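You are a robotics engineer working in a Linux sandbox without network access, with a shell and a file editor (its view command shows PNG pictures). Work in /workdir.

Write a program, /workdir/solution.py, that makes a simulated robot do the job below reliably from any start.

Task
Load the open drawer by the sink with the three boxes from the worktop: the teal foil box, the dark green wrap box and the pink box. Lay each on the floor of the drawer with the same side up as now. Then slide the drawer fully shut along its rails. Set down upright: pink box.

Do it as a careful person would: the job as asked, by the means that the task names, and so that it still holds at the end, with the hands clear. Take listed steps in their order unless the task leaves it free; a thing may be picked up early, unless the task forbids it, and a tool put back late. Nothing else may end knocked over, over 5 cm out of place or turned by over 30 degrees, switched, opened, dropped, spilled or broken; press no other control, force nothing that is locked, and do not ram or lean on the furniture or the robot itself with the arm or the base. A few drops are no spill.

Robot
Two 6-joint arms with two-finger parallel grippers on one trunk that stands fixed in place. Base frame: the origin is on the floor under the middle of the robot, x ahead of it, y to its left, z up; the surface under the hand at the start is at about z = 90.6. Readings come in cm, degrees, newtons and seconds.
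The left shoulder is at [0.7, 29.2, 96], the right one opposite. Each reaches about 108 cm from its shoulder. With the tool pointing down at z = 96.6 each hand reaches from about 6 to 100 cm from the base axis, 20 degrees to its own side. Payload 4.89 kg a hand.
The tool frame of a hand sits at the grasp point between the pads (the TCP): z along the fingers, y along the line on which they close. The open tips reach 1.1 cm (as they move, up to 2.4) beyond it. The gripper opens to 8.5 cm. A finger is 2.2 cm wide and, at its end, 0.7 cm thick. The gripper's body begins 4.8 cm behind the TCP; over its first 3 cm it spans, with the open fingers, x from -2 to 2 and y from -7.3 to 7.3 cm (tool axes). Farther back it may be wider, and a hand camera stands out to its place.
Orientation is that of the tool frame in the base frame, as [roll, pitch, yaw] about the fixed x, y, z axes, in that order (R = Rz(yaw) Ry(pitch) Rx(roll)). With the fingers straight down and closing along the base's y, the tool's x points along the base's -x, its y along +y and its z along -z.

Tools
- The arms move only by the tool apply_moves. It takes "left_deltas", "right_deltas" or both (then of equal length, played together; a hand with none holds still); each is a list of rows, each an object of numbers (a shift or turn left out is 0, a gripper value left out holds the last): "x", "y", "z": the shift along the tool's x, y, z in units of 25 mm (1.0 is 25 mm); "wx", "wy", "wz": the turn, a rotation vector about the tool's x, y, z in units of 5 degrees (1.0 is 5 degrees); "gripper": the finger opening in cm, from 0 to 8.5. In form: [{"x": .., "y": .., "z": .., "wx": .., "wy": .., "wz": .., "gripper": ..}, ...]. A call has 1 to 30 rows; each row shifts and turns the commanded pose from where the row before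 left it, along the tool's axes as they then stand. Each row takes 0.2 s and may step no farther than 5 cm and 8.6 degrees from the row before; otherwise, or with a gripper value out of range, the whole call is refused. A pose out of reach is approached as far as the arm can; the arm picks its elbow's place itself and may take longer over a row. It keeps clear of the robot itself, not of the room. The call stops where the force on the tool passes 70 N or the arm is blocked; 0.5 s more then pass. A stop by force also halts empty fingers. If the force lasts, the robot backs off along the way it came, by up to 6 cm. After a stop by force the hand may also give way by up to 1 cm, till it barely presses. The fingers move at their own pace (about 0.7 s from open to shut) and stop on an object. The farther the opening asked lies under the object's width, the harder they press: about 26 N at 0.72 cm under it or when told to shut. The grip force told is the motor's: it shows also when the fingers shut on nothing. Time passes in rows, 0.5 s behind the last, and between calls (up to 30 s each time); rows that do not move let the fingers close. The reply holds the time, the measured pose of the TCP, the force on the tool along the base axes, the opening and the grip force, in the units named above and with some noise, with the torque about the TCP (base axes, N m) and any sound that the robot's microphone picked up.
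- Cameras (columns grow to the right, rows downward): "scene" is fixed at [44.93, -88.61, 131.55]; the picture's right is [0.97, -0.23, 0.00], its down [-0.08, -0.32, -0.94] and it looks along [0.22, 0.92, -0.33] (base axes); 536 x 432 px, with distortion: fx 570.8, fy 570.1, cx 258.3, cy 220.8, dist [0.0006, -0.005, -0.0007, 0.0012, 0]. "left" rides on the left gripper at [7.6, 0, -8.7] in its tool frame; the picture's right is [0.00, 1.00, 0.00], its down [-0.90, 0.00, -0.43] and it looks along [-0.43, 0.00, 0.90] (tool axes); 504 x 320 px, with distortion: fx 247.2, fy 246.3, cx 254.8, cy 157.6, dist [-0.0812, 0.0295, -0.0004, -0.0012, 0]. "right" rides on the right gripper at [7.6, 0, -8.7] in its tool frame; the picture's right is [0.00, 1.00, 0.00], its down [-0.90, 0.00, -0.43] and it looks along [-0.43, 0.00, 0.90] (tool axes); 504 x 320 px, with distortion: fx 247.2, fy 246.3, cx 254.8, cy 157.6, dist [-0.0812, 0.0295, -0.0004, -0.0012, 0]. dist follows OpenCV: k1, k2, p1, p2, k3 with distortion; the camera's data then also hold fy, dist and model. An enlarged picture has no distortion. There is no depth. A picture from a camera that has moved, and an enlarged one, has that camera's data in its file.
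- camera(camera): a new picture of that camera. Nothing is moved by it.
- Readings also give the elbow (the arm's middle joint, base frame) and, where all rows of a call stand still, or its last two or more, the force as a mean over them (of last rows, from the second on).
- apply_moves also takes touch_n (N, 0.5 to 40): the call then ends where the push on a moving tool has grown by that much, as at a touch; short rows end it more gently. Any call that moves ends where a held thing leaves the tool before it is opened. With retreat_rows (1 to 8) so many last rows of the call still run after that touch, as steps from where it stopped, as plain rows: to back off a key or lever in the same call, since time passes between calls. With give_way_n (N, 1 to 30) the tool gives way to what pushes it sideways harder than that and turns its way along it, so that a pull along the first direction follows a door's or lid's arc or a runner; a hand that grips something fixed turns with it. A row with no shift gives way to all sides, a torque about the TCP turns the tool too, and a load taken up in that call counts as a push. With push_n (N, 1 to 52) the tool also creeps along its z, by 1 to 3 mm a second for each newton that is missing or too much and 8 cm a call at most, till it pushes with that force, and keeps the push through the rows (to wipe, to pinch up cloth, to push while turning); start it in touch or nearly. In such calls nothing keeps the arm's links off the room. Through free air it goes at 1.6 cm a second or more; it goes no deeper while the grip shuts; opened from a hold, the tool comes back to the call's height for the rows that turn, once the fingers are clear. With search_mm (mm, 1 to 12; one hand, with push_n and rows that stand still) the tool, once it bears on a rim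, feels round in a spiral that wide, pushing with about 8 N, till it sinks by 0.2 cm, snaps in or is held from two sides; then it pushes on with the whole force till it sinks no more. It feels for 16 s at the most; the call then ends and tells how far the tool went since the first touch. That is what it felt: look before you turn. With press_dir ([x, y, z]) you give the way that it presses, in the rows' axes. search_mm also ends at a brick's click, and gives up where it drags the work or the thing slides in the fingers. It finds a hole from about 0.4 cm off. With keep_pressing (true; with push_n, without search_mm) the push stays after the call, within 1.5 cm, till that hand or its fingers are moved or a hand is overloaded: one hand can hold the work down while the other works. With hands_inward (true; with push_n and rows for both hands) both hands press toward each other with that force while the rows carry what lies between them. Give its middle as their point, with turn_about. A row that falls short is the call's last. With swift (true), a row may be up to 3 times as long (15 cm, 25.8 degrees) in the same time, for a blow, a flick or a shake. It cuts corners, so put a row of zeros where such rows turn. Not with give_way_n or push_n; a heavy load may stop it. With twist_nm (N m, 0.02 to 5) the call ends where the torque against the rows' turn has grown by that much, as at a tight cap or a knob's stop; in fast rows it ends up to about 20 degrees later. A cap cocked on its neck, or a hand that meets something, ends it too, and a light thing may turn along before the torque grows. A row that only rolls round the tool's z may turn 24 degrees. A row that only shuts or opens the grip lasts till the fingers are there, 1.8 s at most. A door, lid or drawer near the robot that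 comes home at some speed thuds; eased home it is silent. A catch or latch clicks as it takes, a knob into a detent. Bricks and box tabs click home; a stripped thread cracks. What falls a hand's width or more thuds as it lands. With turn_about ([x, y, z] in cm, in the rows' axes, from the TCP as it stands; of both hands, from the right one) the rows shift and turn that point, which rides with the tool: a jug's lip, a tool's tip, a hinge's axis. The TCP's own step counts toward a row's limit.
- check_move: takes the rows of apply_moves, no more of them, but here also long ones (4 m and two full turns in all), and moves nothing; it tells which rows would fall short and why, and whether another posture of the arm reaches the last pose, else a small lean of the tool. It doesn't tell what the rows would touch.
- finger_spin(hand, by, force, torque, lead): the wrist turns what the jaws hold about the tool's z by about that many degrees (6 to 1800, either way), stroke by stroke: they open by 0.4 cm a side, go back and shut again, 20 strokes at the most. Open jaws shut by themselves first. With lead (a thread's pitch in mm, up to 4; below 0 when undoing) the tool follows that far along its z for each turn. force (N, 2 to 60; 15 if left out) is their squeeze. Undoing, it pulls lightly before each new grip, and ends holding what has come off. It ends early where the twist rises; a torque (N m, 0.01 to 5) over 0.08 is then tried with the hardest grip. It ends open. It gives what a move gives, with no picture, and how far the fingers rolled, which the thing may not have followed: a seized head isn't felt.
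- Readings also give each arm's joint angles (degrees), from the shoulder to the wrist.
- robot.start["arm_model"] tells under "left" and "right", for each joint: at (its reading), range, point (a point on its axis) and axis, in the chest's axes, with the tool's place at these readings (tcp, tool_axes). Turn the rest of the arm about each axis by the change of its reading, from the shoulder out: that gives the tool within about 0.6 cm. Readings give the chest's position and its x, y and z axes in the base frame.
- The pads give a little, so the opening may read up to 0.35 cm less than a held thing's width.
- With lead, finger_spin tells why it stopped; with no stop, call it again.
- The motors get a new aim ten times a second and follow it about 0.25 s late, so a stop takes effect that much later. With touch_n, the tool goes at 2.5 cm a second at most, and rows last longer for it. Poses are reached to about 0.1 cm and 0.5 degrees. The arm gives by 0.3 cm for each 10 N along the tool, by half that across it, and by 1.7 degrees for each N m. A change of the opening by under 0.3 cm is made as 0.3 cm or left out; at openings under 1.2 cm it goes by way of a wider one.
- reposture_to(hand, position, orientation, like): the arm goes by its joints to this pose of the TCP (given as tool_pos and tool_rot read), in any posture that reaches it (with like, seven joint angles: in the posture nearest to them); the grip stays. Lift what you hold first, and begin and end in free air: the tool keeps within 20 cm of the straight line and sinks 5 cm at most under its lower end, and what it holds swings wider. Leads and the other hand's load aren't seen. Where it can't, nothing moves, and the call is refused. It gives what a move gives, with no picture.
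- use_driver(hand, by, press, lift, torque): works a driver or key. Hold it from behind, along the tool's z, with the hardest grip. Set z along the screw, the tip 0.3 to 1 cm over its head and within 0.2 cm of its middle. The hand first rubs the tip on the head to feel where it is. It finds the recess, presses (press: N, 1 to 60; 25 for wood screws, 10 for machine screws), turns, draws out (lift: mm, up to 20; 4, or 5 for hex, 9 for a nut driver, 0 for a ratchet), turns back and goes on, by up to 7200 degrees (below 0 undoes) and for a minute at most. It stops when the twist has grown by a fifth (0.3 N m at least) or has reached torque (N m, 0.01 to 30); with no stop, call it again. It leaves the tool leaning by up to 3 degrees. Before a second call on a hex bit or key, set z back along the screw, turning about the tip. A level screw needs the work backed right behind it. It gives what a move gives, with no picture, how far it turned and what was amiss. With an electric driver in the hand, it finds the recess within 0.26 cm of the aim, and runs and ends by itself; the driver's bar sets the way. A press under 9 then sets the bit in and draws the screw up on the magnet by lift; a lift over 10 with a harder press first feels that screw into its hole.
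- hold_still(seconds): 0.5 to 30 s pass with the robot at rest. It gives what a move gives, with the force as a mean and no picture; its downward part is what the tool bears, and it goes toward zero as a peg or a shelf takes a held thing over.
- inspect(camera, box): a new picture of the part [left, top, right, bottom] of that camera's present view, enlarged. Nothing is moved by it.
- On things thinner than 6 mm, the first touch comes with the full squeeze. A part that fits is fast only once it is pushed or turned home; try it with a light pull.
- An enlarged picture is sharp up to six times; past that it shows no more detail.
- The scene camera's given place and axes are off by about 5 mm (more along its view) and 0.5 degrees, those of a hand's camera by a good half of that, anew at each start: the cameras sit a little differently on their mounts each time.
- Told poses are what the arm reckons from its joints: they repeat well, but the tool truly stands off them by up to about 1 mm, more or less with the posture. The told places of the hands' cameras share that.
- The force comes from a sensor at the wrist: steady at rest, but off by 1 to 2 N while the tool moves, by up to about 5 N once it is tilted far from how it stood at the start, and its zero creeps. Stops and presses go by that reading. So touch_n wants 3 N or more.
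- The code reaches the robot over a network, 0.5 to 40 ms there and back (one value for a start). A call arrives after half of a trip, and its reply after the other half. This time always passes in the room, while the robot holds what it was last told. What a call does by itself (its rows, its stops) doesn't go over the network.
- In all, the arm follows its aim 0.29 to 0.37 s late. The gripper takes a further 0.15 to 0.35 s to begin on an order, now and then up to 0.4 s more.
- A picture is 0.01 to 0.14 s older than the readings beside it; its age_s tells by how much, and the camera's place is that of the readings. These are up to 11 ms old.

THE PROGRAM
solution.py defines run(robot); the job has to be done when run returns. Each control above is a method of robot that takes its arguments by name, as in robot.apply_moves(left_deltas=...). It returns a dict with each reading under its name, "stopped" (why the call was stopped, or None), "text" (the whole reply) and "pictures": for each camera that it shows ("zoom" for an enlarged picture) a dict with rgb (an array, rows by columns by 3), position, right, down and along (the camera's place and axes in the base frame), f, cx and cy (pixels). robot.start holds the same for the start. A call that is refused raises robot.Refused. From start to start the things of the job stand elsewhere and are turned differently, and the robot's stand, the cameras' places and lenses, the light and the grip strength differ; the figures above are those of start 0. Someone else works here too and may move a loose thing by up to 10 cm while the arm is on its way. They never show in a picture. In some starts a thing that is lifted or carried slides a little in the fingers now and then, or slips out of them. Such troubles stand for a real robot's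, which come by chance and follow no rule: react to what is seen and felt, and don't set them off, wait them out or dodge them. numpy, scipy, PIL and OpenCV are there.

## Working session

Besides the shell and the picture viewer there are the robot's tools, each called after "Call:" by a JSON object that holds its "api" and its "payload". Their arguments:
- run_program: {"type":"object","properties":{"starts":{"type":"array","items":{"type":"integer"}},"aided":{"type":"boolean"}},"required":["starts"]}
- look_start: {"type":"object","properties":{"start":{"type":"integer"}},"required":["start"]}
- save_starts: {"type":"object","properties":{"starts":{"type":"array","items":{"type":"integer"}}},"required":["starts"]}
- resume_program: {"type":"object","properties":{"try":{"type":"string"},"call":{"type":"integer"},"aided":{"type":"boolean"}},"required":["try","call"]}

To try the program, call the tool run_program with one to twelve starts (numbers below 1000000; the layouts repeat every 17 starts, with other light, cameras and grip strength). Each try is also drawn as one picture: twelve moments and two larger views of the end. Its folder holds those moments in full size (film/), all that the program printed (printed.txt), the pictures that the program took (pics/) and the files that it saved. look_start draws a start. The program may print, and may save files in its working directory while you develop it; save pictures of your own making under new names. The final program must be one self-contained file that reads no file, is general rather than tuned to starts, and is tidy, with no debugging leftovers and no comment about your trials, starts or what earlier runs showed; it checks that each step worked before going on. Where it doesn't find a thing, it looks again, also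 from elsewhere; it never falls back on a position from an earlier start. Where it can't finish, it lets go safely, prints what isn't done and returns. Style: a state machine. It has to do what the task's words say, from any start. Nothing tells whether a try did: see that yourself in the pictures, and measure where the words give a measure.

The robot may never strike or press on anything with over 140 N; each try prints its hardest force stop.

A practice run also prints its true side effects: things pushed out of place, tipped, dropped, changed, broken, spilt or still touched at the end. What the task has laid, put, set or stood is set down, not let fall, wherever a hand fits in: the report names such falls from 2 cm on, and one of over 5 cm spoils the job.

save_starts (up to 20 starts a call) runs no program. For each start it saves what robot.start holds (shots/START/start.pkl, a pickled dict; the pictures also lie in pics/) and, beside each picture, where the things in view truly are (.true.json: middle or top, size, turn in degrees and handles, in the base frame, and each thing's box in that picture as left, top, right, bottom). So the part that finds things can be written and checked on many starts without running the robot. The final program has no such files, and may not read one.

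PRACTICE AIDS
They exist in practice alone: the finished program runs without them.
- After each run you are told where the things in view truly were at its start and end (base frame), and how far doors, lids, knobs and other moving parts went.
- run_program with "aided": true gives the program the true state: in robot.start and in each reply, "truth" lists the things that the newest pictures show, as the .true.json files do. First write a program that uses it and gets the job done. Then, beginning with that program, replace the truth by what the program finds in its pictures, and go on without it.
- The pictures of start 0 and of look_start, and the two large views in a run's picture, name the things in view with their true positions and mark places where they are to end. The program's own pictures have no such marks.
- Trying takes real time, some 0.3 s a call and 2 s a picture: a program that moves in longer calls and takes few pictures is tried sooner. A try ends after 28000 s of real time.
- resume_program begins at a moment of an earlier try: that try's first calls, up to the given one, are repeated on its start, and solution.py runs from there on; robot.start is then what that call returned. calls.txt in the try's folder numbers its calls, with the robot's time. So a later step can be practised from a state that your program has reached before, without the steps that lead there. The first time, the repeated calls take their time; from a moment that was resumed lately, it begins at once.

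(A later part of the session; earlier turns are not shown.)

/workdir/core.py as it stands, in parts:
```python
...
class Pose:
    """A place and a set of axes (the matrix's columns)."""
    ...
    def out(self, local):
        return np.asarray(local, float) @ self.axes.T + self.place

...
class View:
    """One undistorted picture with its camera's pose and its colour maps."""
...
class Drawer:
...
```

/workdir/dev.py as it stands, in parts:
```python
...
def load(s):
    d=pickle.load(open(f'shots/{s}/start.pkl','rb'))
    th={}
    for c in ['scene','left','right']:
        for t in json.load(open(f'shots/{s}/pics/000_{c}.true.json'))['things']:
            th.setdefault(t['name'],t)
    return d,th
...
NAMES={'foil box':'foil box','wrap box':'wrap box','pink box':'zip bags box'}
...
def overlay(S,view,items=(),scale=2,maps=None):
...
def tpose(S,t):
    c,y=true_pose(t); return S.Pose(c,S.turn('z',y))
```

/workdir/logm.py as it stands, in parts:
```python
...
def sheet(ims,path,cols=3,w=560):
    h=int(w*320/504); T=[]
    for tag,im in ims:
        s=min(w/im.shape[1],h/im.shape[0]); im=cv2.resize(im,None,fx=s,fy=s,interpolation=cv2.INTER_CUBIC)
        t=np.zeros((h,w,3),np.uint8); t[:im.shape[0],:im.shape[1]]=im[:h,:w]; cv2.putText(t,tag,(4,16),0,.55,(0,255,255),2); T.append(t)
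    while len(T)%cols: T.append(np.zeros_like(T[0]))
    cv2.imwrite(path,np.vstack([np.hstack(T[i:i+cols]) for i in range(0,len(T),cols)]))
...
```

```bash
cd /workdir && cat tr.sh scan.py dev.py logm.py t_plan.py; ls runs | tail -30; ./tr.sh 011_start10 | cut -c1-230 | head -220
```

```text
#!/bin/bash
# tr.sh run from to
sed -e 's/np.float64//g; s/stopped in row \([0-9]*\) (right hand): the force on the tool changed[^|]*/TOUCH /; s/  */ /g' runs/$1/trace.txt | sed -n "${2:-1},${3:-\$}p" | cut -c1-190
import pickle,sys,glob,numpy as np
from scipy.spatial.transform import Rotation as R
np.set_printoptions(suppress=True,precision=1,linewidth=200)
N={"foil box": "foil box", "wrap box": "wrap box", "pink box": "zip bags box"}
for run in sorted(sum([glob.glob(f'runs/{a}*') for a in sys.argv[1:]],[])):
    try: L=pickle.load(open(run+'/log.pkl','rb'))
    except Exception: continue
    last={}; rel=None; out=[]; pf=0
    for r in L[1:]:
        if 'right_tool_pos' not in r or 'truth' not in r: continue
        name=N.get(r['tag'].split(' ',1)[1]); held=r['right_finger_force']>3 and r['right_finger_gap']>3
        T={}
        for t in r['truth']:
            if t['name'] in N.values() and t['centre'][2]>60: T[t['name']]=t
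        if name in T and held:
            q=(np.array(T[name]['centre'])-r['right_tool_pos'])@R.from_euler('xyz',r['right_tool_rot'],degrees=True).as_matrix()
            if rel is not None and np.linalg.norm(q-rel)>.45: out.append(f"slid {name[:4]} call {r['n']} {r['tag'].split()[0]} {q-rel} tilt {T[name]['tilt']}")
            rel=q
        else: rel=None
        for n,t in T.items():
            if n in last and not(n==name and (held)) and np.linalg.norm(np.array(t['centre'])-last[n])>1.5 and not r['tag'].startswith('push'):
                out.append(f"moved {n[:4]} call {r['n']} {r['tag']} {np.array(t['centre'])-last[n]} tilt {t['tilt']}")
            last[n]=np.array(t['centre'])
        if r['stopped'] and 'as much as' not in r['stopped']: out.append(f"call {r['n']} {r['stopped'][:90]}")
        if r.get('heard') and r['heard']!='click': out.append(f"call {r['n']} heard {r['heard']}")
    print(run[5:],'; '.join(out))
import json,pickle,numpy as np,cv2
def load(s):
    d=pickle.load(open(f'shots/{s}/start.pkl','rb'))
    th={}
    for c in ['scene','left','right']:
        for t in json.load(open(f'shots/{s}/pics/000_{c}.true.json'))['things']:
            th.setdefault(t['name'],t)
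    return d,th
def proj(p,P):
    P=np.asarray(P,float).reshape(-1,3)-p['position']
    z=P@p['along']; x=P@p['right']/z; y=P@p['down']/z
    k1,k2,p1,p2,k3=p.get('dist',np.zeros(5))
    r2=x*x+y*y; k=1+k1*r2+k2*r2*r2+k3*r2**3
    xd=x*k+2*p1*x*y+p2*(r2+2*x*x); yd=y*k+p1*(r2+2*y*y)+2*p2*x*y
    return np.c_[p['f']*xd+p['cx'],p.get('fy',p['f'])*yd+p['cy']]
def ray(p,px):
    K=np.array([[p['f'],0,p['cx']],[0,p.get('fy',p['f']),p['cy']],[0,0,1]])
    n=cv2.undistortPoints(np.array(px,float).reshape(-1,1,2),K,np.array(p.get('dist',np.zeros(5)))).reshape(-1,2)
    return n[:,:1]*p['right']+n[:,1:]*p['down']+p['along']
U=np.array([-1,1,0])/2**.5; V=np.array([1,1,0])/2**.5; Z=np.array([0,0,1.])
np.set_printoptions(suppress=True,linewidth=200,precision=2)
NAMES={'foil box':'foil box','wrap box':'wrap box','pink box':'zip bags box'}
def true_pose(t):
    yaw=t['yaw']+(90 if t['size'][1]>20 else 0)
    return np.array(t['centre']),yaw
def err(pose,t):
    c,yaw=true_pose(t); a=np.radians(yaw); d=pose.place-c
    return np.array([d@[np.cos(a),np.sin(a),0],d@[-np.sin(a),np.cos(a),0],d[2],(pose.yaw-yaw+90)%180-90])
def overlay(S,view,items=(),scale=2,maps=None):
    im=np.clip(view.rgb,0,255).astype(np.uint8)[:,:,::-1].copy()
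    if maps: im=(np.dstack([view.maps[m] for m in maps])*255).astype(np.uint8)
    im=cv2.resize(im,None,fx=scale,fy=scale,interpolation=cv2.INTER_CUBIC)
    for name,pose,col in items:
        half=S.BOX_SIZES[name]/2
        for a,b,_,_ in S.CUBOID:
            pts=pose.out(a*half+np.linspace(0,1,30)[:,None]*(b-a)*half)
            pts=pts[view.pose.into(pts)[:,2]>1]
            if len(pts)>1: cv2.polylines(im,[np.round(((view.project(pts)+.5)*scale-.5)*16).astype(np.int32)],False,col,1,cv2.LINE_AA,4)
    return im
def tpose(S,t):
    c,y=true_pose(t); return S.Pose(c,S.turn('z',y))
import pickle,sys,cv2,numpy as np
def pics(run):
    L=pickle.load(open(run+'/log.pkl','rb')); out=[]
    for r in L[1:]:
        for c,p in r.get('pictures',{}).items(): out.append((r.get('tag',''),c,p,r))
    return out
def sheet(ims,path,cols=3,w=560):
    h=int(w*320/504); T=[]
    for tag,im in ims:
        s=min(w/im.shape[1],h/im.shape[0]); im=cv2.resize(im,None,fx=s,fy=s,interpolation=cv2.INTER_CUBIC)
        t=np.zeros((h,w,3),np.uint8); t[:im.shape[0],:im.shape[1]]=im[:h,:w]; cv2.putText(t,tag,(4,16),0,.55,(0,255,255),2); T.append(t)
    while len(T)%cols: T.append(np.zeros_like(T[0]))
    cv2.imwrite(path,np.vstack([np.hstack(T[i:i+cols]) for i in range(0,len(T),cols)]))
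if __name__=='__main__':
    P=pics(sys.argv[1]); a,b=int(sys.argv[2]),int(sys.argv[3])
    sheet([(f'{i} {t}',p['rgb'][:,:,::-1].copy()) for i,(t,c,p,r) in enumerate(P) if a<=i<b],sys.argv[4])
    print(len(P))
from dev import *
import core as S, time
for s in range(17):
    d,th=load(s); c=np.array(th['wrap cabinet drawer inside']['top']); dr=S.Drawer(S.Pose(c,S.turn('z',135))); R=S.Reach(d)
    if s==0: print(vars(R))
    B={n:S.facing(tpose(S,th[NAMES[n]]),195) for n in NAMES}
    w=dr.pose.into(B['wrap box'].place); bowl=S.Solid(S.Pose(dr.pose.out([-37.1,w[1]+26,20.3]),np.eye(3)),S.UP*2.1,7)
    for n in NAMES:
        t0=time.time()
        loose=[S.Solid(p,S.BOX_SIZES[k]/2) for k,p in B.items() if k!=n]+[bowl]
        g=S.plan_grasp(n,B[n],loose+S.furniture(dr),R); o=f'{s} {n} {g and (g.offset,g.lean,g.opening)}'
        if g and not g.balanced:
            p=S.plan_slide(n,B[n],g.tool.relative(B[n]),dr,loose,R); o+=f' slide {p and [str(dr.pose.into(q.place)[:2]) for q in p]}'
            if p: B[n]=p[-1]; g=S.plan_grasp(n,B[n],loose+S.furniture(dr),R); o+=f' {g and (g.offset,g.lean,g.opening)}'
        pl=S.plan_place(n,dr,loose); p=S.plan_carry(n,B[n],pl,dr,loose); B[n]=pl
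        print(o.replace('np.float64',''),' '.join(str(dr.pose.into(q.place)[:2].round()) for q in p),round(dr.pose.into(p[0].place)[2],1),round(time.time()-t0,2))
002_start0
003_start4
006_start0
006_start5
007_start0
008_start0
009_start5
010_start0
010_start1
010_start2
010_start3
010_start4
010_start6
010_start7
010_start8
011_start0
011_start1
011_start10
011_start11
011_start12
011_start2
011_start3
011_start4
011_start6
011_start7
011_start8
011_start9
SURVEY None
 fit_drawer (array([55.56, -2.26, 72.8 ]), 134.99, (-13.97), (0.69))
 1 t4.2 15r [-14.49 29.23 48.2 ] [179.9, 0.1, 179.9] F [0.1, 0.0, 0.1] gap 8.51 0.1 
 3 t7.3 12r [ 1.98 0.01 41.06] [-179.9, -12.0, 135.1] F [0.0, -1.5, -0.6] gap 8.51 0.1 
 5 t11.1 15r [ 2. -0.02 40.9 ] [179.9, -11.8, -135.0] F [-0.3, 0.9, -0.2] gap 8.51 0.1 
 fit_drawer (array([55.74, -2.24, 73.56]), 134.92, (-13.53), (0.84))
CHOOSE None
FIND foil box
 7 t15.1 15r [-17.48 -1.96 46.83] [-180.0, 10.3, 134.8] F [-0.5, 1.3, 1.0] gap 8.51 0.1 | [-25.96 -4.99 20.34] 135.0 0
 find_bowl (array([-36.53, 8. , 20.3 ]), 0.6, array([-0.34, 0.34, 0.36]))
 sight_anywhere foil box [-26.11 -4.98 20.73] [ 0. 0. -91.57] r0.77 s0.88 err [ 0.01 0.16 0.4 -1.65] ttilt 0
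 sight_anywhere wrap box [-31.44 -17.93 20.73] [ -0.01 -0. -89.97] r0.84 s0.83 err [ 0.08 -0.01 0.39 -0.05] ttilt 0
 sight_anywhere pink box [-31.6 23.72 22.25] [-0. -0.01 27.27] r0.90 s0.91 err [-0.3 0.15 0.41 -1.81] ttilt 0
GRASP foil box
 plan_grasp ((5.0), 0, (7.5))
 10 t19.5 15r [-25.92 0.09 33.35] [179.9, 0.0, -136.7] F [0.0, -0.2, 0.0] gap 7.51 0.0 | [-25.96 -4.99 20.34] 135.0 0
 sight_near foil box [-26.08 -4.87 20.77] [ 0. -0.02 89.96] r0.74 s0.96 err [ 0.12 0.12 0.43 -0.12] ttilt 0
 plan_grasp ((5.0), 0, (7.5))
 13 t21.5 5r [-26.09 0.1 27.01] [179.8, -0.1, -135.1] F [-0.1, 0.0, 0.6] gap 7.51 0.0 | [-25.96 -4.99 20.34] 135.0 0
 sight_near foil box [-26.07 -5.01 20.81] [ 0. -0.03 89.67] r0.70 s0.90 err [-0.02 0.11 0.47 -0.41] ttilt 0
 16 t23.1 4r [-26.02 -0.03 27.02] [179.8, -0.1, -135.2] F [0.4, 0.1, 0.3] gap 7.51 0.1 | [-25.96 -4.99 20.34] 135.0 0
 17 t26.4 13r 3.5 [-26.04 -0.01 21.5 ] [-179.7, 0.2, -135.7] F [0.0, -0.1, 0.4] gap 7.51 0.0 | [-25.96 -4.99 20.34] 135.0 0
 18 t28.1 3r [-26.03 0. 21.52] [-179.7, 0.2, -135.6] F [-0.5, 0.3, 0.8] gap 4.96 10.6 | [-25.96 -4.99 20.34] 135.0 0
 sight_near foil box [-26.1 -5.02 20.88] [ 0.31 0.34 89.6 ] r0.69 s0.83 err [-0.03 0.15 0.54 -0.49] ttilt 0
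SLIDE foil box
 plan_slide ['[-22.53 -5.02 20.88]', '[-22.53 -6. 20.88]']
 21 t30.3 7r [-22.52 -0.95 21.96] [-179.8, -0.5, -135.6] F [0.0, -0.3, -2.4] gap 4.92 10.1 | [-22.49 -5.91 20.64] 135.0 1
 22 t32.1 5r 3.0 [-22.54 -0.97 21.55] [-179.8, -0.2, -135.6] F [-0.1, -0.1, -1.5] gap 4.92 9.9 TOUCH | [-22.56 -5.98 20.34] 135.0 0
 23 t33.8 3r [-22.54 -0.97 21.55] [-179.8, -0.2, -135.6] F [0.4, 0.2, 0.3] gap 6.1 0.1 | [-22.56 -5.98 20.34] 135.0 0
 24 t35.7 6r [-22.5 -0.98 27. ] [-179.8, -0.2, -135.6] F [0.4, -0.2, 0.1] gap 6.1 0.1 | [-22.56 -5.98 20.34] 135.0 0
GRASP foil box
 plan_grasp ((0.0), 0, (7.5))
 25 t37.6 6r [-22.59 -5.99 33.58] [-179.8, -0.3, -135.6] F [-0.1, -0.1, 0.1] gap 7.51 0.2 | [-22.56 -5.98 20.34] 135.0 0
 sight_near foil box [-22.59 -5.75 20.86] [ 0.2 -0.07 89.49] r0.76 s0.97 err [ 0.22 0.03 0.52 -0.59] ttilt 0
 plan_grasp ((0.0), 0, (7.5))
 28 t39.5 5r [-22.57 -5.8 27.1 ] [-179.8, 0.1, -135.6] F [-0.1, 0.1, 0.2] gap 7.51 0.1 | [-22.56 -5.98 20.34] 135.0 0
 sight_near foil box [-22.57 -5.92 20.87] [ 0.19 -0.08 89.36] r0.72 s0.98 err [ 0.06 0.01 0.53 -0.72] ttilt 0
 31 t41.1 4r [-22.58 -5.87 27.02] [-179.8, 0.1, -135.6] F [0.2, -0.1, 0.2] gap 7.51 0.0 | [-22.56 -5.98 20.34] 135.0 0
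 32 t44.4 13r 3.5 [-22.64 -5.96 21.59] [-179.9, -0.4, -135.6] F [0.1, -0.1, 0.3] gap 7.51 0.0 | [-22.56 -5.98 20.34] 135.0 0
 33 t46.3 3r [-22.63 -5.95 21.6 ] [-179.9, -0.4, -135.6] F [0.2, 0.1, 0.4] gap 4.92 10.5 | [-22.56 -5.98 20.34] 135.0 0
 sight_near foil box [-22.66 -5.94 20.79] [ 0.09 0.05 89.31] r0.68 s0.90 err [ 0.03 0.09 0.45 -0.77] ttilt 0
CARRY foil box
 plan_carry ['[-22.66 -5.94 22.7 ]', '[-22.66 -5.94 22.7 ]', '[-21.36 -5.28 22.7 ]', '[-8.41 1.34 22.7 ]', '[ 3.24 7.3 22.7 ]']
 36 t51.4 21r [ 3.3 7.27 23.43] [179.7, -0.5, 135.1] F [0.5, -0.5, -2.5] gap 4.92 10.7 | [ 3.37 7.28 22.14] 45.0 0
LOWER foil box
 sight_near foil box [ 3.49 7.21 22.62] [-0.21 -0.03 0.09] r0.77 s0.93 err [ 0.12 -0.08 0.49 0.01] ttilt 0
 39 t53.0 4r [ 3.05 7.38 23.5 ] [179.7, -0.5, 135.1] F [0.3, -0.2, -2.1] gap 4.92 10.2 | [ 3.09 7.42 22.24] 45.0 0
 40 t55.7 10r [ 3.05 7.4 11.19] [-179.7, -0.7, 134.6] F [0.2, 0.0, -2.3] gap 4.92 10.5 | [3.02 7.49 9.94] 45.0 0
 sight_near foil box [ 3.08 7.34 10.44] [ 0.45 -0.1 -0.25] r0.75 s0.93 err [ 0.06 -0.15 0.5 -0.33] ttilt 0
 43 t57.4 4r [ 3.19 7.4 11.16] [179.8, -0.6, 135.1] F [0.3, -0.5, -2.3] gap 4.92 10.2 | [3.23 7.42 9.94] 45.0 0
 44 t59.5 7r [3.18 7.3 4.46] [179.8, -0.6, 135.1] F [0.1, -0.1, -1.7] gap 4.92 10.4 | [3.16 7.35 3.24] 45.0 0
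 45 t61.5 19r 4.0 [3.19 7.35 3.43] [179.9, -0.6, 135.0] F [0.1, -0.1, -2.1] gap 4.92 10.4 TOUCH | [3.23 7.42 2.24] 45.0 0
 46 t63.2 3r [3.19 7.35 3.43] [179.9, -0.6, 135.0] F [-0.1, -0.2, 0.3] gap 6.1 0.1 | [3.23 7.42 2.14] 45.0 0
 47 t65.1 6r [3.22 7.37 8.92] [179.8, -0.6, 135.0] F [0.4, -0.4, 0.0] gap 6.1 0.0 | [3.23 7.42 2.14] 45.0 0
CHECK foil box
 48 t68.2 12r [ 2.12 -0.07 41.02] [-179.9, -11.7, 134.7] F [-0.2, -1.7, -0.9] gap 6.1 0.1 | [3.23 7.42 2.14] 45.0 0
 49 t69.9 3r [ 2.12 -0.06 41.02] [-179.9, -11.7, 134.7] F [-0.1, -1.7, -0.7] gap 8.51 0.1 | [3.23 7.42 2.14] 45.0 0
 fit_drawer (array([55.05, -2.56, 72.98]), 134.78, (-13.6), (0.77))
 sight_near foil box [3.23 7.48 2.71] [ 0.35 -0.15 0.14] r0.82 s0.72 err [0. 0.06 0.57 0.06] ttilt 0
CHOOSE foil box
FIND wrap box
 52 t72.7 9r [-17.57 -1.92 46.68] [180.0, 9.7, 134.7] F [-0.4, 1.3, 0.9] gap 8.51 0.0 | [-31.45 -18.01 20.34] 135.0 0
 find_bowl (array([-37.03, 8. , 20.3 ]), 0.58, array([ 0.02, -0.01, 0.36]))
 sight_anywhere wrap box [-31.46 -17.99 20.73] [ 0.01 -0.01 89.91] r0.81 s0.95 err [ 0.02 0.01 0.39 -0.17] ttilt 0
 sight_anywhere pink box [-31.51 23.58 22.25] [ -0. 0.01 -151.54] r0.91 s0.99 err [-0.31 0.32 0.41 -0.62] ttilt 0
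GRASP wrap box
 plan_grasp ((0.0), 10, (7.5))
 55 t76.9 15r [-30.19 -15.36 33.5 ] [-179.7, 9.9, -135.0] F [0.3, -0.7, 0.5] gap 7.51 0.0 | [-31.45 -18.01 20.34] 135.0 0
 sight_near wrap box [-31.52 -18.06 20.77] [ 0.02 -0.03 89.74] r0.84 s0.98 err [-0.05 0.06 0.43 -0.34] ttilt 0
 plan_grasp ((0.0), 10, (7.5))
 58 t78.8 5r [-31.52 -18.07 26.97] [179.9, 10.0, -135.1] F [0.3, -0.8, 0.3] gap 7.51 0.0 | [-31.45 -18.01 20.34] 135.0 0
 sight_near wrap box [-31.51 -18.06 20.78] [ 0.02 -0.06 89.64] r0.85 s0.98 err [-0.05 0.06 0.44 -0.44] ttilt 0
 61 t80.4 4r [-31.5 -18.09 27. ] [179.8, 10.0, -135.6] F [0.3, -0.8, 0.6] gap 7.51 0.1 | [-31.45 -18.01 20.34] 135.0 0
 62 t83.7 13r 3.5 [-31.51 -18.01 21.49] [-179.7, 9.8, -135.5] F [0.4, -0.7, 0.7] gap 7.51 0.0 | [-31.45 -18.01 20.34] 135.0 0
 63 t85.6 3r [-31.5 -18.01 21.5 ] [-179.7, 9.8, -135.5] F [0.0, -0.3, 1.5] gap 4.96 10.6 | [-31.45 -18.01 20.34] 135.0 0
 sight_near wrap box [-31.54 -18.08 20.75] [ 0.31 -0.27 89.7 ] r0.83 s0.89 err [-0.07 0.08 0.42 -0.38] ttilt 0
SLIDE wrap box
 plan_slide ['[-24.03 -18.08 20.75]', '[-24.03 -14. 20.75]']
 66 t88.7 11r [-24.04 -13.88 21.83] [179.8, 10.1, -135.6] F [0.6, -0.4, -2.0] gap 4.96 10.4 | [-24.03 -13.83 20.64] 135.0 0
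 67 t90.3 5r 3.0 [-24.04 -13.88 21.49] [179.8, 10.0, -135.6] F [0.2, -0.3, -1.5] gap 4.96 10.0 TOUCH | [-23.96 -13.9 20.34] 135.0 0
 68 t92.0 3r [-24.04 -13.88 21.49] [179.9, 10.3, -135.5] F [0.2, -0.5, 0.4] gap 6.1 0.1 | [-23.96 -13.9 20.34] 135.0 0
 69 t93.9 6r [-24.06 -13.89 27.02] [179.9, 10.3, -135.5] F [0.6, -0.7, -0.2] gap 6.1 0.1 | [-23.96 -13.9 20.34] 135.0 0
GRASP wrap box
 plan_grasp ((0.0), 0, (7.5))
 70 t95.6 5r [-23.62 -13.04 33.4 ] [-179.8, 0.2, -135.5] F [0.1, 0.2, 0.1] gap 7.51 0.1 | [-23.96 -13.9 20.34] 135.0 0
 sight_near wrap box [-24.05 -13.7 20.75] [-0.08 0.19 89.89] r0.86 s0.95 err [ 0.2 0.09 0.41 -0.19] ttilt 0
 plan_grasp ((0.0), 0, (7.5))
 73 t97.5 5r [-24.08 -13.66 27.02] [179.7, 0.3, -135.0] F [0.0, -0.2, 0.6] gap 7.51 0.0 | [-23.96 -13.9 20.34] 135.0 0
 sight_near wrap box [-24.05 -13.91 20.77] [-0.09 0.13 89.8 ] r0.86 s0.98 err [-0.01 0.08 0.43 -0.28] ttilt 0
 76 t99.2 4r [-24.08 -13.93 26.98] [179.7, 0.3, -135.0] F [0.0, 0.0, 0.1] gap 7.51 0.0 | [-23.96 -13.9 20.34] 135.0 0
 77 t102.5 13r 3.5 [-24.06 -13.95 21.53] [-180.0, 0.2, -135.3] F [0.0, -0.2, 0.5] gap 7.51 0.0 | [-23.96 -13.9 20.34] 135.0 0
 78 t104.4 3r [-24.06 -13.95 21.54] [-180.0, 0.2, -135.8] F [-0.4, -0.2, 1.1] gap 4.96 10.8 | [-24.03 -13.83 20.34] 135.0 0
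 sight_near wrap box [-24.09 -13.93 20.76] [-0.02 -0.48 89.6 ] r0.84 s0.87 err [-0.1 0.05 0.42 -0.48] ttilt 0
CARRY wrap box
 plan_carry ['[-24.09 -13.93 22.7 ]', '[-24.09 -9. 22.7 ]', '[-22.72 -8.91 22.7 ]', '[-9.06 -8.06 22.7 ]', '[ 3.24 -7.3 22.7 ]']
 81 t109.9 23r [ 3.21 -7.31 23.41] [-179.5, 0.6, 135.1] F [0.2, -0.3, -2.2] gap 4.96 10.8 | [ 3.25 -7.28 22.24] 46.0 1
LOWER wrap box
 sight_near wrap box [ 3.45 -7.35 22.74] [0.43 0.68 0.56] r0.85 s0.87 err [ 0.2 -0.07 0.5 -0.52] ttilt 1
 84 t111.6 4r [ 3. -7.19 23.38] [179.9, 0.2, 134.1] F [0.3, 0.1, -2.1] gap 4.96 10.0 | [ 3.11 -7.14 22.24] 45.0 0
 85 t114.3 10r [ 2.98 -7.3 11.05] [179.9, -0.2, 134.6] F [-0.1, -0.3, -2.0] gap 4.96 9.9 | [ 3.11 -7.28 9.84] 45.0 0
 sight_near wrap box [ 3.14 -7.36 10.42] [-0.14 -0.37 0.21] r0.90 s0.88 err [ 0.03 -0.07 0.58 0.13] ttilt 0
 88 t116.0 4r [ 3.09 -7.22 11.01] [-180.0, 0.3, 134.6] F [0.6, 0.2, -2.3] gap 4.96 10.1 | [ 3.18 -7.21 9.84] 45.0 0
 89 t118.0 7r [ 3.09 -7.28 4.36] [-180.0, 0.2, 134.1] F [0.2, -0.1, -2.1] gap 4.96 10.3 | [ 3.18 -7.21 3.14] 45.0 0
 90 t120.1 19r 4.0 [ 3.1 -7.28 3.34] [180.0, 0.2, 134.2] F [0.0, 0.2, -2.0] gap 4.96 10.4 TOUCH | [ 3.18 -7.21 2.24] 45.0 0
 91 t121.8 3r [ 3.1 -7.28 3.34] [180.0, 0.2, 134.2] F [-0.2, 0.1, 0.4] gap 6.1 0.0 | [ 3.18 -7.21 2.14] 45.0 0
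 92 t123.7 6r [ 3.12 -7.23 8.8 ] [180.0, 0.2, 134.2] F [0.0, 0.0, -0.1] gap 6.1 0.1 | [ 3.18 -7.21 2.14] 45.0 0
CHECK wrap box
 93 t126.7 12r [ 1.98 -0.12 41.09] [180.0, -12.1, 134.9] F [0.3, -0.9, -0.9] gap 6.1 0.1 | [ 3.18 -7.21 2.14] 45.0 0
 94 t128.6 3r [ 1.98 -0.12 41.09] [180.0, -12.2, 134.9] F [0.3, -1.2, -1.1] gap 8.51 0.0 | [ 3.18 -7.21 2.14] 45.0 0
 fit_drawer (array([54.92, -2.51, 72.84]), 134.68, (-13.98), (0.77))
 sight_near wrap box [ 2.81 -8.06 3.55] [-0.03 -0.66 -0.36] r0.89 s0.90 err [-0.01 -0.1 0.69 -0.68] ttilt 0
!! The wrap box does not lie flat on the drawer's floor.
 sight_near foil box [2.8 6.7 3.45] [ 0.5 -0.22 0.42] r0.83 s0.78 err [-0.01 0.03 0.59 0.1 ] ttilt 0
CHOOSE wrap box
FIND wrap box
 97 t131.6 9r [-18.02 -2.1 46.78] [-179.8, 10.0, 134.9] F [-0.5, 1.6, 1.1] gap 8.51 0.1 | [ 2.82 -7.97 2.86] 45.0 0
 find_bowl (array([-37.73, 7.25, 20.3 ]), 0.61, array([ 0.09, -0.34, -0.36]))
 sight_anywhere wrap box [ 2.68 -7.7 2.51] [ 0. -0.01 -177.95] r0.62 s0.53 err [-0.14 0.27 -0.35 1.73] ttilt 0
 sight_anywhere pink box [-32.26 23.25 22.22] [ 0. -0. -151.37] r0.87 s0.51 err [-0.37 -0.31 -0.34 -0.69] ttilt 0
GRASP wrap box
 plan_grasp ((0.0), 0, (6.4))
 100 t135.8 14r [ 2.6 -7.67 15.11] [-180.0, 0.4, 136.8] F [0.2, -0.2, 0.6] gap 6.4 0.1 | [ 2.82 -7.97 2.86] 45.0 0
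 sight_near wrap box [ 1.91 -7.87 2.51] [-0. 0.01 -0.28] r0.80 s0.44 err [-0.91 0.11 -0.35 -0.6 ] ttilt 0
 plan_grasp ((-11.0), 0, (6.4))
 103 t140.2 16r [-9.43 -8. 10.2 ] [179.4, 1.9, 134.1] F [-0.1, -6.4, 30.6] gap 6.4 0.1 | [ 2.82 -7.97 2.86] 45.0 0
!! GRASP: the right hand fell short of its goal
RECOVER wrap box
 104 t141.4 3r [-9.43 -8. 10.2 ] [179.4, 1.9, 134.1] F [-0.3, -6.5, 30.8] gap 6.4 0.0 | [ 2.82 -7.97 2.86] 45.0 0
 105 t143.1 5r [-9.24 -7.9 14.2 ] [179.9, -0.3, 134.3] F [0.4, -0.5, -0.2] gap 6.4 0.1 | [ 2.82 -7.97 2.86] 45.0 0
!! RECOVER: the right hand fell short of its goal
RECOVER wrap box
 106 t144.4 3r [-9.24 -7.89 14.19] [179.9, -0.3, 134.3] F [0.1, -0.2, 0.0] gap 6.4 0.1 | [ 2.82 -7.97 2.86] 45.0 0
 107 t146.1 5r [-9.25 -7.9 19.66] [179.9, -0.3, 134.3] F [-0.3, -0.1, -0.2] gap 6.4 0.1 | [ 2.82 -7.97 2.86] 45.0 0
CHOOSE wrap box
FIND wrap box
 108 t149.0 11r [-17.99 -2.06 46.75] [-179.9, 10.0, 134.6] F [-0.4, 0.9, 0.6] gap 8.51 0.1 | [ 2.82 -7.97 2.86] 45.0 0
 find_bowl (array([-37.73, 7.25, 20.3 ]), 0.63, array([ 0.09, -0.34, -0.36]))
 sight_anywhere wrap box [ 2.68 -7.7 2.5 ] [ 0. -0.01 -177.82] r0.63 s0.53 err [-0.14 0.27 -0.35 1.86] ttilt 0
 sight_anywhere pink box [-32.55 23.49 22.23] [-0.01 0. 25.66] r0.88 s0.57 err [-0.23 -0.66 -0.33 -3.66] ttilt 0
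GRASP wrap box
 plan_grasp ((0.0), 0, (6.4))
 111 t153.1 14r [ 2.68 -7.63 15.18] [-180.0, 0.1, 137.0] F [-0.1, -0.1, 0.5] gap 6.4 0.1 | [ 2.82 -7.97 2.86] 45.0 0
 sight_near wrap box [ 1.92 -7.89 2.51] [ 0. 0.01 -0.32] r0.81 s0.45 err [-0.9 0.09 -0.35 -0.64] ttilt 0
 plan_grasp None
!! There is no room or reach to take the wrap box.
CHOOSE wrap box
FIND wrap box
 114 t157.0 14r [-17.96 -1.97 46.76] [180.0, 10.0, 134.8] F [-0.5, 1.2, 1.0] gap 8.51 0.0 | [ 2.82 -7.97 2.86] 45.0 0
 find_bowl (array([-37.48, 7.25, 20.3 ]), 0.62, array([-0.08, -0.16, -0.36]))
 sight_anywhere wrap box [ 2.67 -7.7 2.5 ] [ 0. -0.01 -177.91] r0.63 s0.53 err [-0.15 0.27 -0.35 1.77] ttilt 0
 sight_anywhere pink box [-32.28 23.29 22.22] [ 0. 0. -151.13] r0.87 s0.50 err [-0.36 -0.35 -0.34 -0.45] ttilt 0
GRASP wrap box
 plan_grasp ((0.0), 0, (6.4))
 117 t161.2 14r [ 2.62 -7.8 15.2 ] [-180.0, -0.2, 136.5] F [0.2, 0.2, 0.3] gap 6.4 0.0 | [ 2.82 -7.97 2.86] 45.0 0
 sight_near wrap box [ 1.91 -7.88 2.51] [ 0. 0.01 -0.32] r0.81 s0.44 err [-0.91 0.1 -0.35 -0.64] ttilt 0
 plan_grasp ((-13.0), 10, (6.4))
 120 t165.8 17r [-11.29 -7.92 9.65] [179.7, 10.9, 134.4] F [-0.8, -3.2, 20.9] gap 6.4 0.0 | [ 2.82 -7.97 2.86] 45.0 0
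 sight_near wrap box [ 2.09 -7.58 2.52] [0. 0.02 1.21] r0.73 s0.61 err [-0.73 0.39 -0.34 0.89] ttilt 0
 123 t167.4 4r [-11.16 -7.9 9.7 ] [179.6, 10.4, 135.4] F [1.5, -8.9, 38.3] gap 6.4 0.1 | [ 2.82 -7.97 2.86] 45.0 0
!! GRASP: the right hand fell short of its goal
RECOVER wrap box
 124 t168.7 3r [-11.16 -7.9 9.7 ] [179.6, 10.4, 135.4] F [1.2, -9.0, 38.2] gap 6.4 0.1 | [ 2.82 -7.97 2.86] 45.0 0
 125 t170.4 5r [-10.86 -7.78 13.27] [-179.8, 9.2, 135.8] F [-0.1, 0.9, 0.7] gap 6.4 0.1 | [ 2.82 -7.97 2.86] 45.0 0
!! RECOVER: the right hand fell short of its goal
RECOVER wrap box
 126 t171.7 3r [-10.85 -7.77 13.26] [-179.7, 9.2, 135.8] F [-0.3, 1.0, 0.8] gap 6.4 0.0 | [ 2.82 -7.97 2.86] 45.0 0
 127 t173.4 5r [-10.89 -7.83 18.8 ] [-179.7, 9.2, 135.8] F [-0.6, 1.0, 0.6] gap 6.4 0.1 | [ 2.82 -7.97 2.86] 45.0 0
CHOOSE wrap box
FIND wrap box
 128 t176.3 11r [-17.85 -1.98 46.76] [-179.9, 10.2, 135.0] F [-0.2, 1.2, 0.9] gap 8.51 0.0 | [ 2.82 -7.97 2.86] 45.0 0
 find_bowl (array([-37.73, 7.25, 20.3 ]), 0.62, array([ 0.09, -0.34, -0.36]))
 sight_anywhere wrap box [ 2.66 -7.69 2.5 ] [-0. 0.01 2.28] r0.65 s0.53 err [-0.16 0.28 -0.35 1.96] ttilt 0
 sight_anywhere pink box [-32.56 23.47 22.23] [ 0.01 -0. -154.33] r0.88 s0.59 err [-0.21 -0.64 -0.33 -3.65] ttilt 0
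GRASP wrap box
 plan_grasp ((0.0), 0, (6.4))
 131 t180.4 14r [ 2.65 -7.79 15.23] [179.8, -0.1, 136.7] F [0.2, 0.3, 0.4] gap 6.4 0.1 | [ 2.82 -7.97 2.86] 45.0 0
 sight_near wrap box [ 1.92 -7.85 2.51] [-0. 0.01 -0.35] r0.80 s0.44 err [-0.9 0.12 -0.35 -0.67] ttilt 0
 plan_grasp ((-8.0), 0, (6.4))
 134 t184.4 15r [-6.12 -7.83 8.7 ] [-179.9, 0.2, 134.4] F [0.0, -0.3, 0.6] gap 6.4 0.1 | [ 2.82 -7.97 2.86] 45.0 0
 sight_near wrap box [ 1.84 -7.6 2.52] [-0. 0.01 1.23] r0.78 s0.44 err [-0.98 0.37 -0.34 0.91] ttilt 0
 137 t186.1 4r [-6.15 -7.76 8.72] [179.9, -0.4, 135.8] F [-0.2, -0.1, 0.6] gap 6.4 0.0 | [ 2.82 -7.97 2.86] 45.0 0
 138 t189.4 13r 3.5 [-6.18 -7.81 3.3 ] [-180.0, 0.1, 135.8] F [0.1, -0.3, 0.5] gap 6.4 0.0 | [ 2.82 -7.97 2.86] 45.0 0
 139 t191.1 3r [-6.15 -7.72 3.33] [-180.0, 0.1, 136.2] F [-0.8, -0.8, 2.3] gap 5.0 12.6 | [ 2.89 -7.76 2.96] 44.0 0
 sight_near wrap box [ 8.55 -7.4 2.72] [0.08 3.36 1.94] r0.86 s0.47 err [ 5.66 0.42 -0.24 2.62] ttilt 0
SLIDE wrap box
 plan_slide None
CARRY wrap box
 plan_carry ['[ 8.55 -7.4 22.7 ]', '[ 8.55 -7.4 22.7 ]', '[ 8.27 -7.39 22.7 ]', '[ 5.5 -7.34 22.7 ]', '[ 3.01 -7.3 22.7 ]']
 142 t194.6 13r [-11.67 -7.14 22.39] [179.9, -2.8, 134.2] F [-0.2, -0.6, -2.7] gap 4.92 13.7 | [-2.63 -7.22 19.36] 44.0 16
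LOWER wrap box
 sight_near wrap box [-2.47 -7.31 19.9 ] [-0.28 16. -0.7 ] r0.87 s0.70 err [ 0.16 -0.08 0.54 -0.02] ttilt 16
 145 t196.7 6r [-6.56 -7.3 22.66] [-179.6, -19.1, 134.5] F [0.5, -2.2, -3.9] gap 4.96 13.0 | [ 2.96 -7.26 22.26] 45.0 0
 146 t199.4 10r [-7.01 -7.38 11.94] [179.5, -14.6, 134.5] F [0.2, -8.2, 31.4] gap 4.92 13.4 | [ 2.39 -7.41 10.66] 44.0 5
!! LOWER: the right hand fell short of its goal
RECOVER wrap box
 147 t200.4 30r 4.0 [-7.04 -7.51 11.89] [179.2, -14.1, 134.3] F [-0.8, -3.1, -0.7] gap 4.96 13.7 TOUCH | [ 2.39 -7.55 10.56] 44.0 5
 148 t202.3 3r [-7.04 -7.53 11.9 ] [179.7, -14.3, 134.2] F [0.0, -1.5, -0.9] gap 6.1 0.1 | [ 1.97 -7.55 2.86] 44.0 0
 149 t204.2 6r [-7.03 -7.43 17.36] [179.7, -14.3, 134.2] F [0.2, -1.7, -1.2] gap 6.1 0.0 | [ 1.97 -7.55 2.86] 44.0 0
 150 t205.4 3r [-7.03 -7.43 17.35] [179.7, -14.3, 134.2] F [0.1, -1.9, -1.4] gap 6.1 0.1 | [ 1.97 -7.55 2.86] 44.0 0
 151 t207.1 5r [-7.12 -7.45 22.85] [179.7, -14.3, 134.2] F [0.1, -1.7, -1.2] gap 6.1 0.0 | [ 1.97 -7.55 2.86] 44.0 0
CHOOSE wrap box
FIND wrap box
 152 t210.0 11r [-18.07 -1.95 46.73] [179.8, 9.7, 134.7] F [-0.4, 1.1, 1.1] gap 8.51 0.1 | [ 1.97 -7.55 2.86] 44.0 0
 find_bowl (array([-37.73, 7.25, 20.3 ]), 0.61, array([ 0.09, -0.34, -0.36]))
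 sight_anywhere wrap box [ 1.78 -7.31 2.51] [ 0. -0.01 -178.22] r0.69 s0.55 err [-0.19 0.23 -0.35 2.46] ttilt 0
 sight_anywhere pink box [-32.27 23.23 22.22] [-0. -0. 28.64] r0.89 s0.51 err [-0.34 -0.29 -0.34 -0.68] ttilt 0
GRASP wrap box
 plan_grasp ((0.0), 0, (7.5))
 155 t214.1 14r [ 1.8 -7.27 15.18] [180.0, 0.2, 136.5] F [0.4, 0.1, 0.2] gap 7.51 0.1 | [ 1.97 -7.55 2.86] 44.0 0
 sight_near wrap box [ 1.02 -7.44 2.51] [ 0. 0.01 -0.63] r0.79 s0.44 err [-0.95 0.1 -0.35 0.05] ttilt 0
 plan_grasp ((0.0), 0, (7.5))
 158 t216.0 5r [ 1.01 -7.43 8.71] [-179.9, 0.1, 134.4] F [0.0, 0.0, 0.5] gap 7.51 0.1 | [-4.05 -6.24 2.86] 44.0 0
 sight_near wrap box [-5.03 -5.93 2.51] [ 0. 0.01 -0.69] r0.76 s0.41 err [-0.99 0.29 -0.34 -0.01] ttilt 0
 plan_grasp ((0.0), 0, (7.5))
 161 t220.2 16r [-5.05 -5.93 8.67] [179.7, -0.3, 133.9] F [0.1, -0.1, 0.1] gap 7.51 0.1 | [-4.05 -6.24 2.86] 44.0 0
 sight_near wrap box [-5.05 -6.02 2.52] [ 0. 0. -0.73] r0.74 s0.30 err [-1.01 0.2 -0.34 -0.05] ttilt 0
 164 t221.8 4r [-5.08 -6. 8.67] [-179.7, 0.1, 133.9] F [0.2, -0.2, 0.2] gap 7.51 0.1 | [-4.05 -6.24 2.86] 44.0 0
 165 t225.1 13r 3.5 [-5.08 -5.94 3.3 ] [-179.7, 0.1, 133.9] F [-0.7, -0.1, 0.4] gap 7.51 0.0 | [-4.05 -6.24 2.86] 44.0 0
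 166 t227.5 3r [-5.07 -5.96 3.33] [-179.9, 0.2, 133.9] F [-0.5, 0.2, 0.4] gap 4.92 10.1 | [-4.05 -5.96 2.96] 44.0 0
 sight_near wrap box [-4.27 -6.06 3.36] [ 0.17 -0.4 -0.96] r0.85 s0.66 err [-0.22 -0.11 0.4 -0.28] ttilt 0
```

```bash
cd /workdir && python3 scan.py 006 007 008 009 010 011 | cut -c1-700; for r in runs/011_*; do echo $r $(grep fit_drawer $r/trace.txt | sed -n 2p | sed 's/np.float64//g'); done; cat runs/011_start10/calls.txt | head -5
```

```text
006_start0 call 66 heard crack; call 111 heard crack
006_start5 
011_start0 moved foil call 13 grasp foil box [-2.9  4.6  0. ] tilt 0; slid zip  call 99 carry [-0.6 -0.1  1.9] tilt 4
011_start1 
011_start10 slid wrap call 142 carry [-0.1 -0.3  3.1] tilt 16; moved wrap call 148 recover wrap box [ 0.3 -0.3 -7.7] tilt 0; moved wrap call 158 grasp wrap box [ 3.3 -5.2  0. ] tilt 0; slid wrap call 169 carry [-0.2 -0.   1. ] tilt 38
011_start11 
011_start12 moved wrap call 58 grasp wrap box [1.6 9.7 0. ] tilt 0
011_start2 
011_start3 slid wrap call 81 carry [0.  0.  0.6] tilt 1; slid zip  call 111 carry [-0.1 -0.2  1.8] tilt 4
011_start4 slid zip  call 100 lower [-0.   0.1  0.7] tilt 0
011_start6 slid zip  call 96 carry [-0.1 -0.1  1.1] tilt 0
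011_start7 slid wrap call 66 carry [0.1 0.  0.5] tilt 0
011_start8 slid wrap call 88 lower [-0.1 -0.   0.5] tilt 1
011_start9 
runs/011_start0 fit_drawer (array([55.77, -2.2 , 73.45]), 135.0, (-13.46), (0.91))
runs/011_start1 fit_drawer (array([59.14, 1.34, 73.54]), 134.89, (-13.58), (0.92))
runs/011_start10 fit_drawer (array([55.74, -2.24, 73.56]), 134.92, (-13.53), (0.84))
runs/011_start11 fit_drawer (array([55.74, -2.27, 73.55]), 135.05, (-13.49), (0.93))
runs/011_start12 fit_drawer (array([62.72, -1.95, 72.96]), 135.1, (-13.51), (0.81))
runs/011_start2 fit_drawer (array([55.8 , -2.18, 73.43]), 135.02, (-13.48), (0.92))
runs/011_start3 fit_drawer (array([55.73, -2.16, 73.04]), 135.08, (-13.58), (0.82))
runs/011_start4 fit_drawer (array([59.24, -5.79, 73.22]), 134.97, (-13.39), (0.9))
runs/011_start6 fit_drawer (array([55.8 , -2.26, 73.24]), 135.07, (-13.52), (0.88))
runs/011_start7 fit_drawer (array([62.81, -2.18, 73.17]), 135.09, (-13.45), (0.83))
runs/011_start8 fit_drawer (array([55.71, -2.23, 73.37]), 135.17, (-13.45), (0.93))
runs/011_start9 fit_drawer (array([59.26, 1.21, 73.13]), 135.11, (-13.45), (0.87))
1 4.2 s apply_moves
2 4.2 s camera
3 7.3 s apply_moves
4 7.4 s camera
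5 11.1 s apply_moves
```

```bash
cd /workdir && python3 logm.py runs/011_start3 3 15 v/a.png
```

```text
57
```

View /workdir/v/a.png

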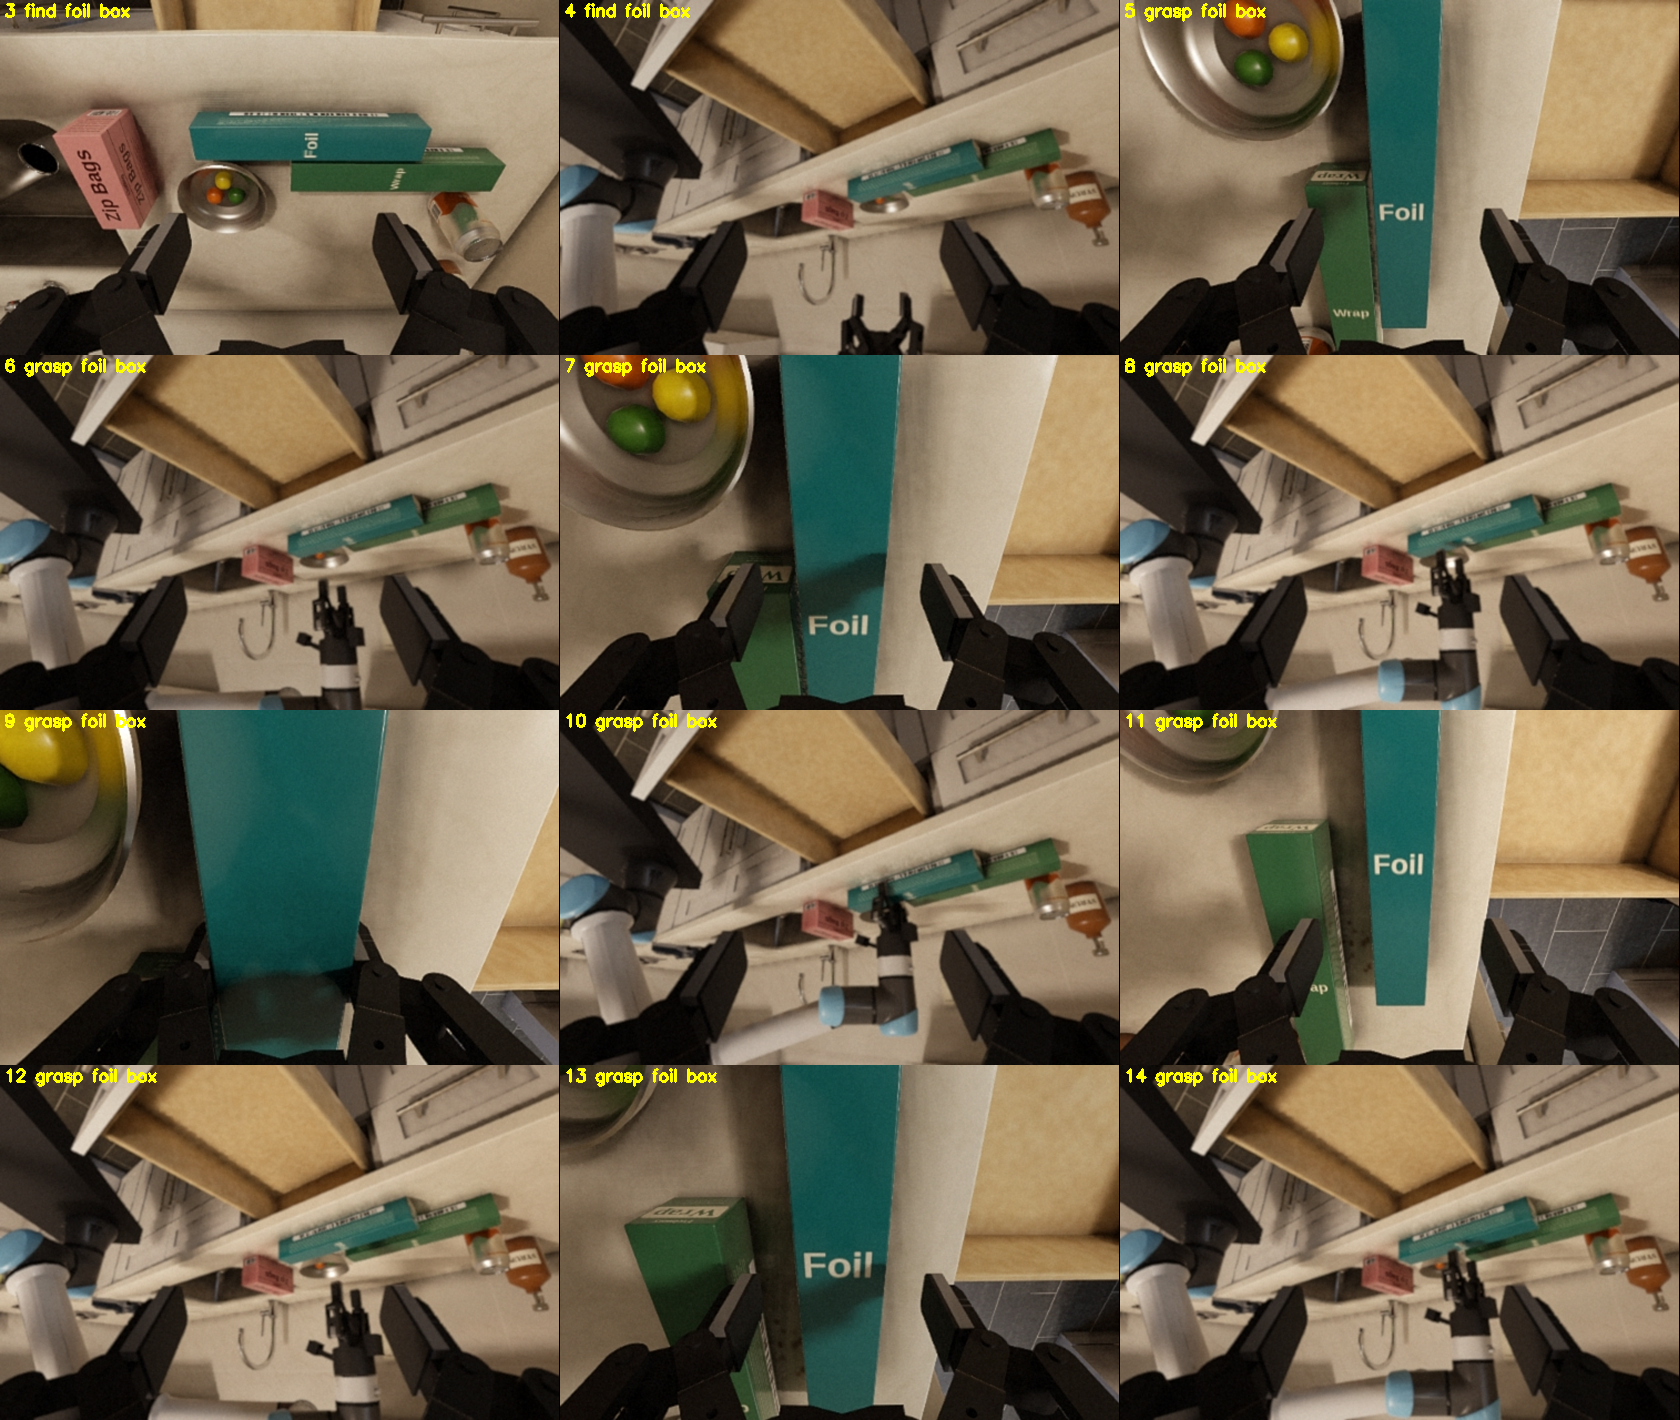

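```bash
cd /workdir && cat > rep.py <<'E'
"""replay helpers: views of a logged run"""
from dev import *
import core as S
def logged(run):
    L=pickle.load(open(f'runs/{run}/log.pkl','rb')); out={}; st=None; tr={}; rd=L[0]
    for r in L[1:]:
        if 'state' in r: st=r; continue
        if 'sight' in r: continue
        for t in r.get('truth',[]): tr[t['name']]=t
        if 'right_tool_pos' in r: rd=r
        for c,p in r.get('pictures',{}).items():
            if r['call']=='camera': out[r['n']]=dict(cam=c,pic=p,state=st,truth=dict(tr),tag=r['tag'],rd=rd)
    return out
def view(e): return S.View(e['cam'],e['pic'],e['state']['mounts'])
def drawer(e):
    p,a,g=e['state']['drawer']; return S.Drawer(S.Pose(p,a),g)
def show(run,ns,path='v/a.png',cols=3,maps=None):
    import logm
    E=logged(run); ims=[]
    for n in ns:
        e=E[n]; v=view(e)
        ims.append((f"{n} {e['tag']}",overlay(S,v,[(k,tpose(S,e['truth'][t]),(0,0,255)) for k,t in NAMES.items() if t in e['truth'] and e['truth'][t]['tilt']<3],maps=maps)))
    logm.sheet(ims,path,cols)
if __name__=='__main__':
    import sys; show(sys.argv[1],list(map(int,sys.argv[2:])))
E
python3 rep.py 011_start10 95 96 135 136 140 141
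```

```text
(no output)
```

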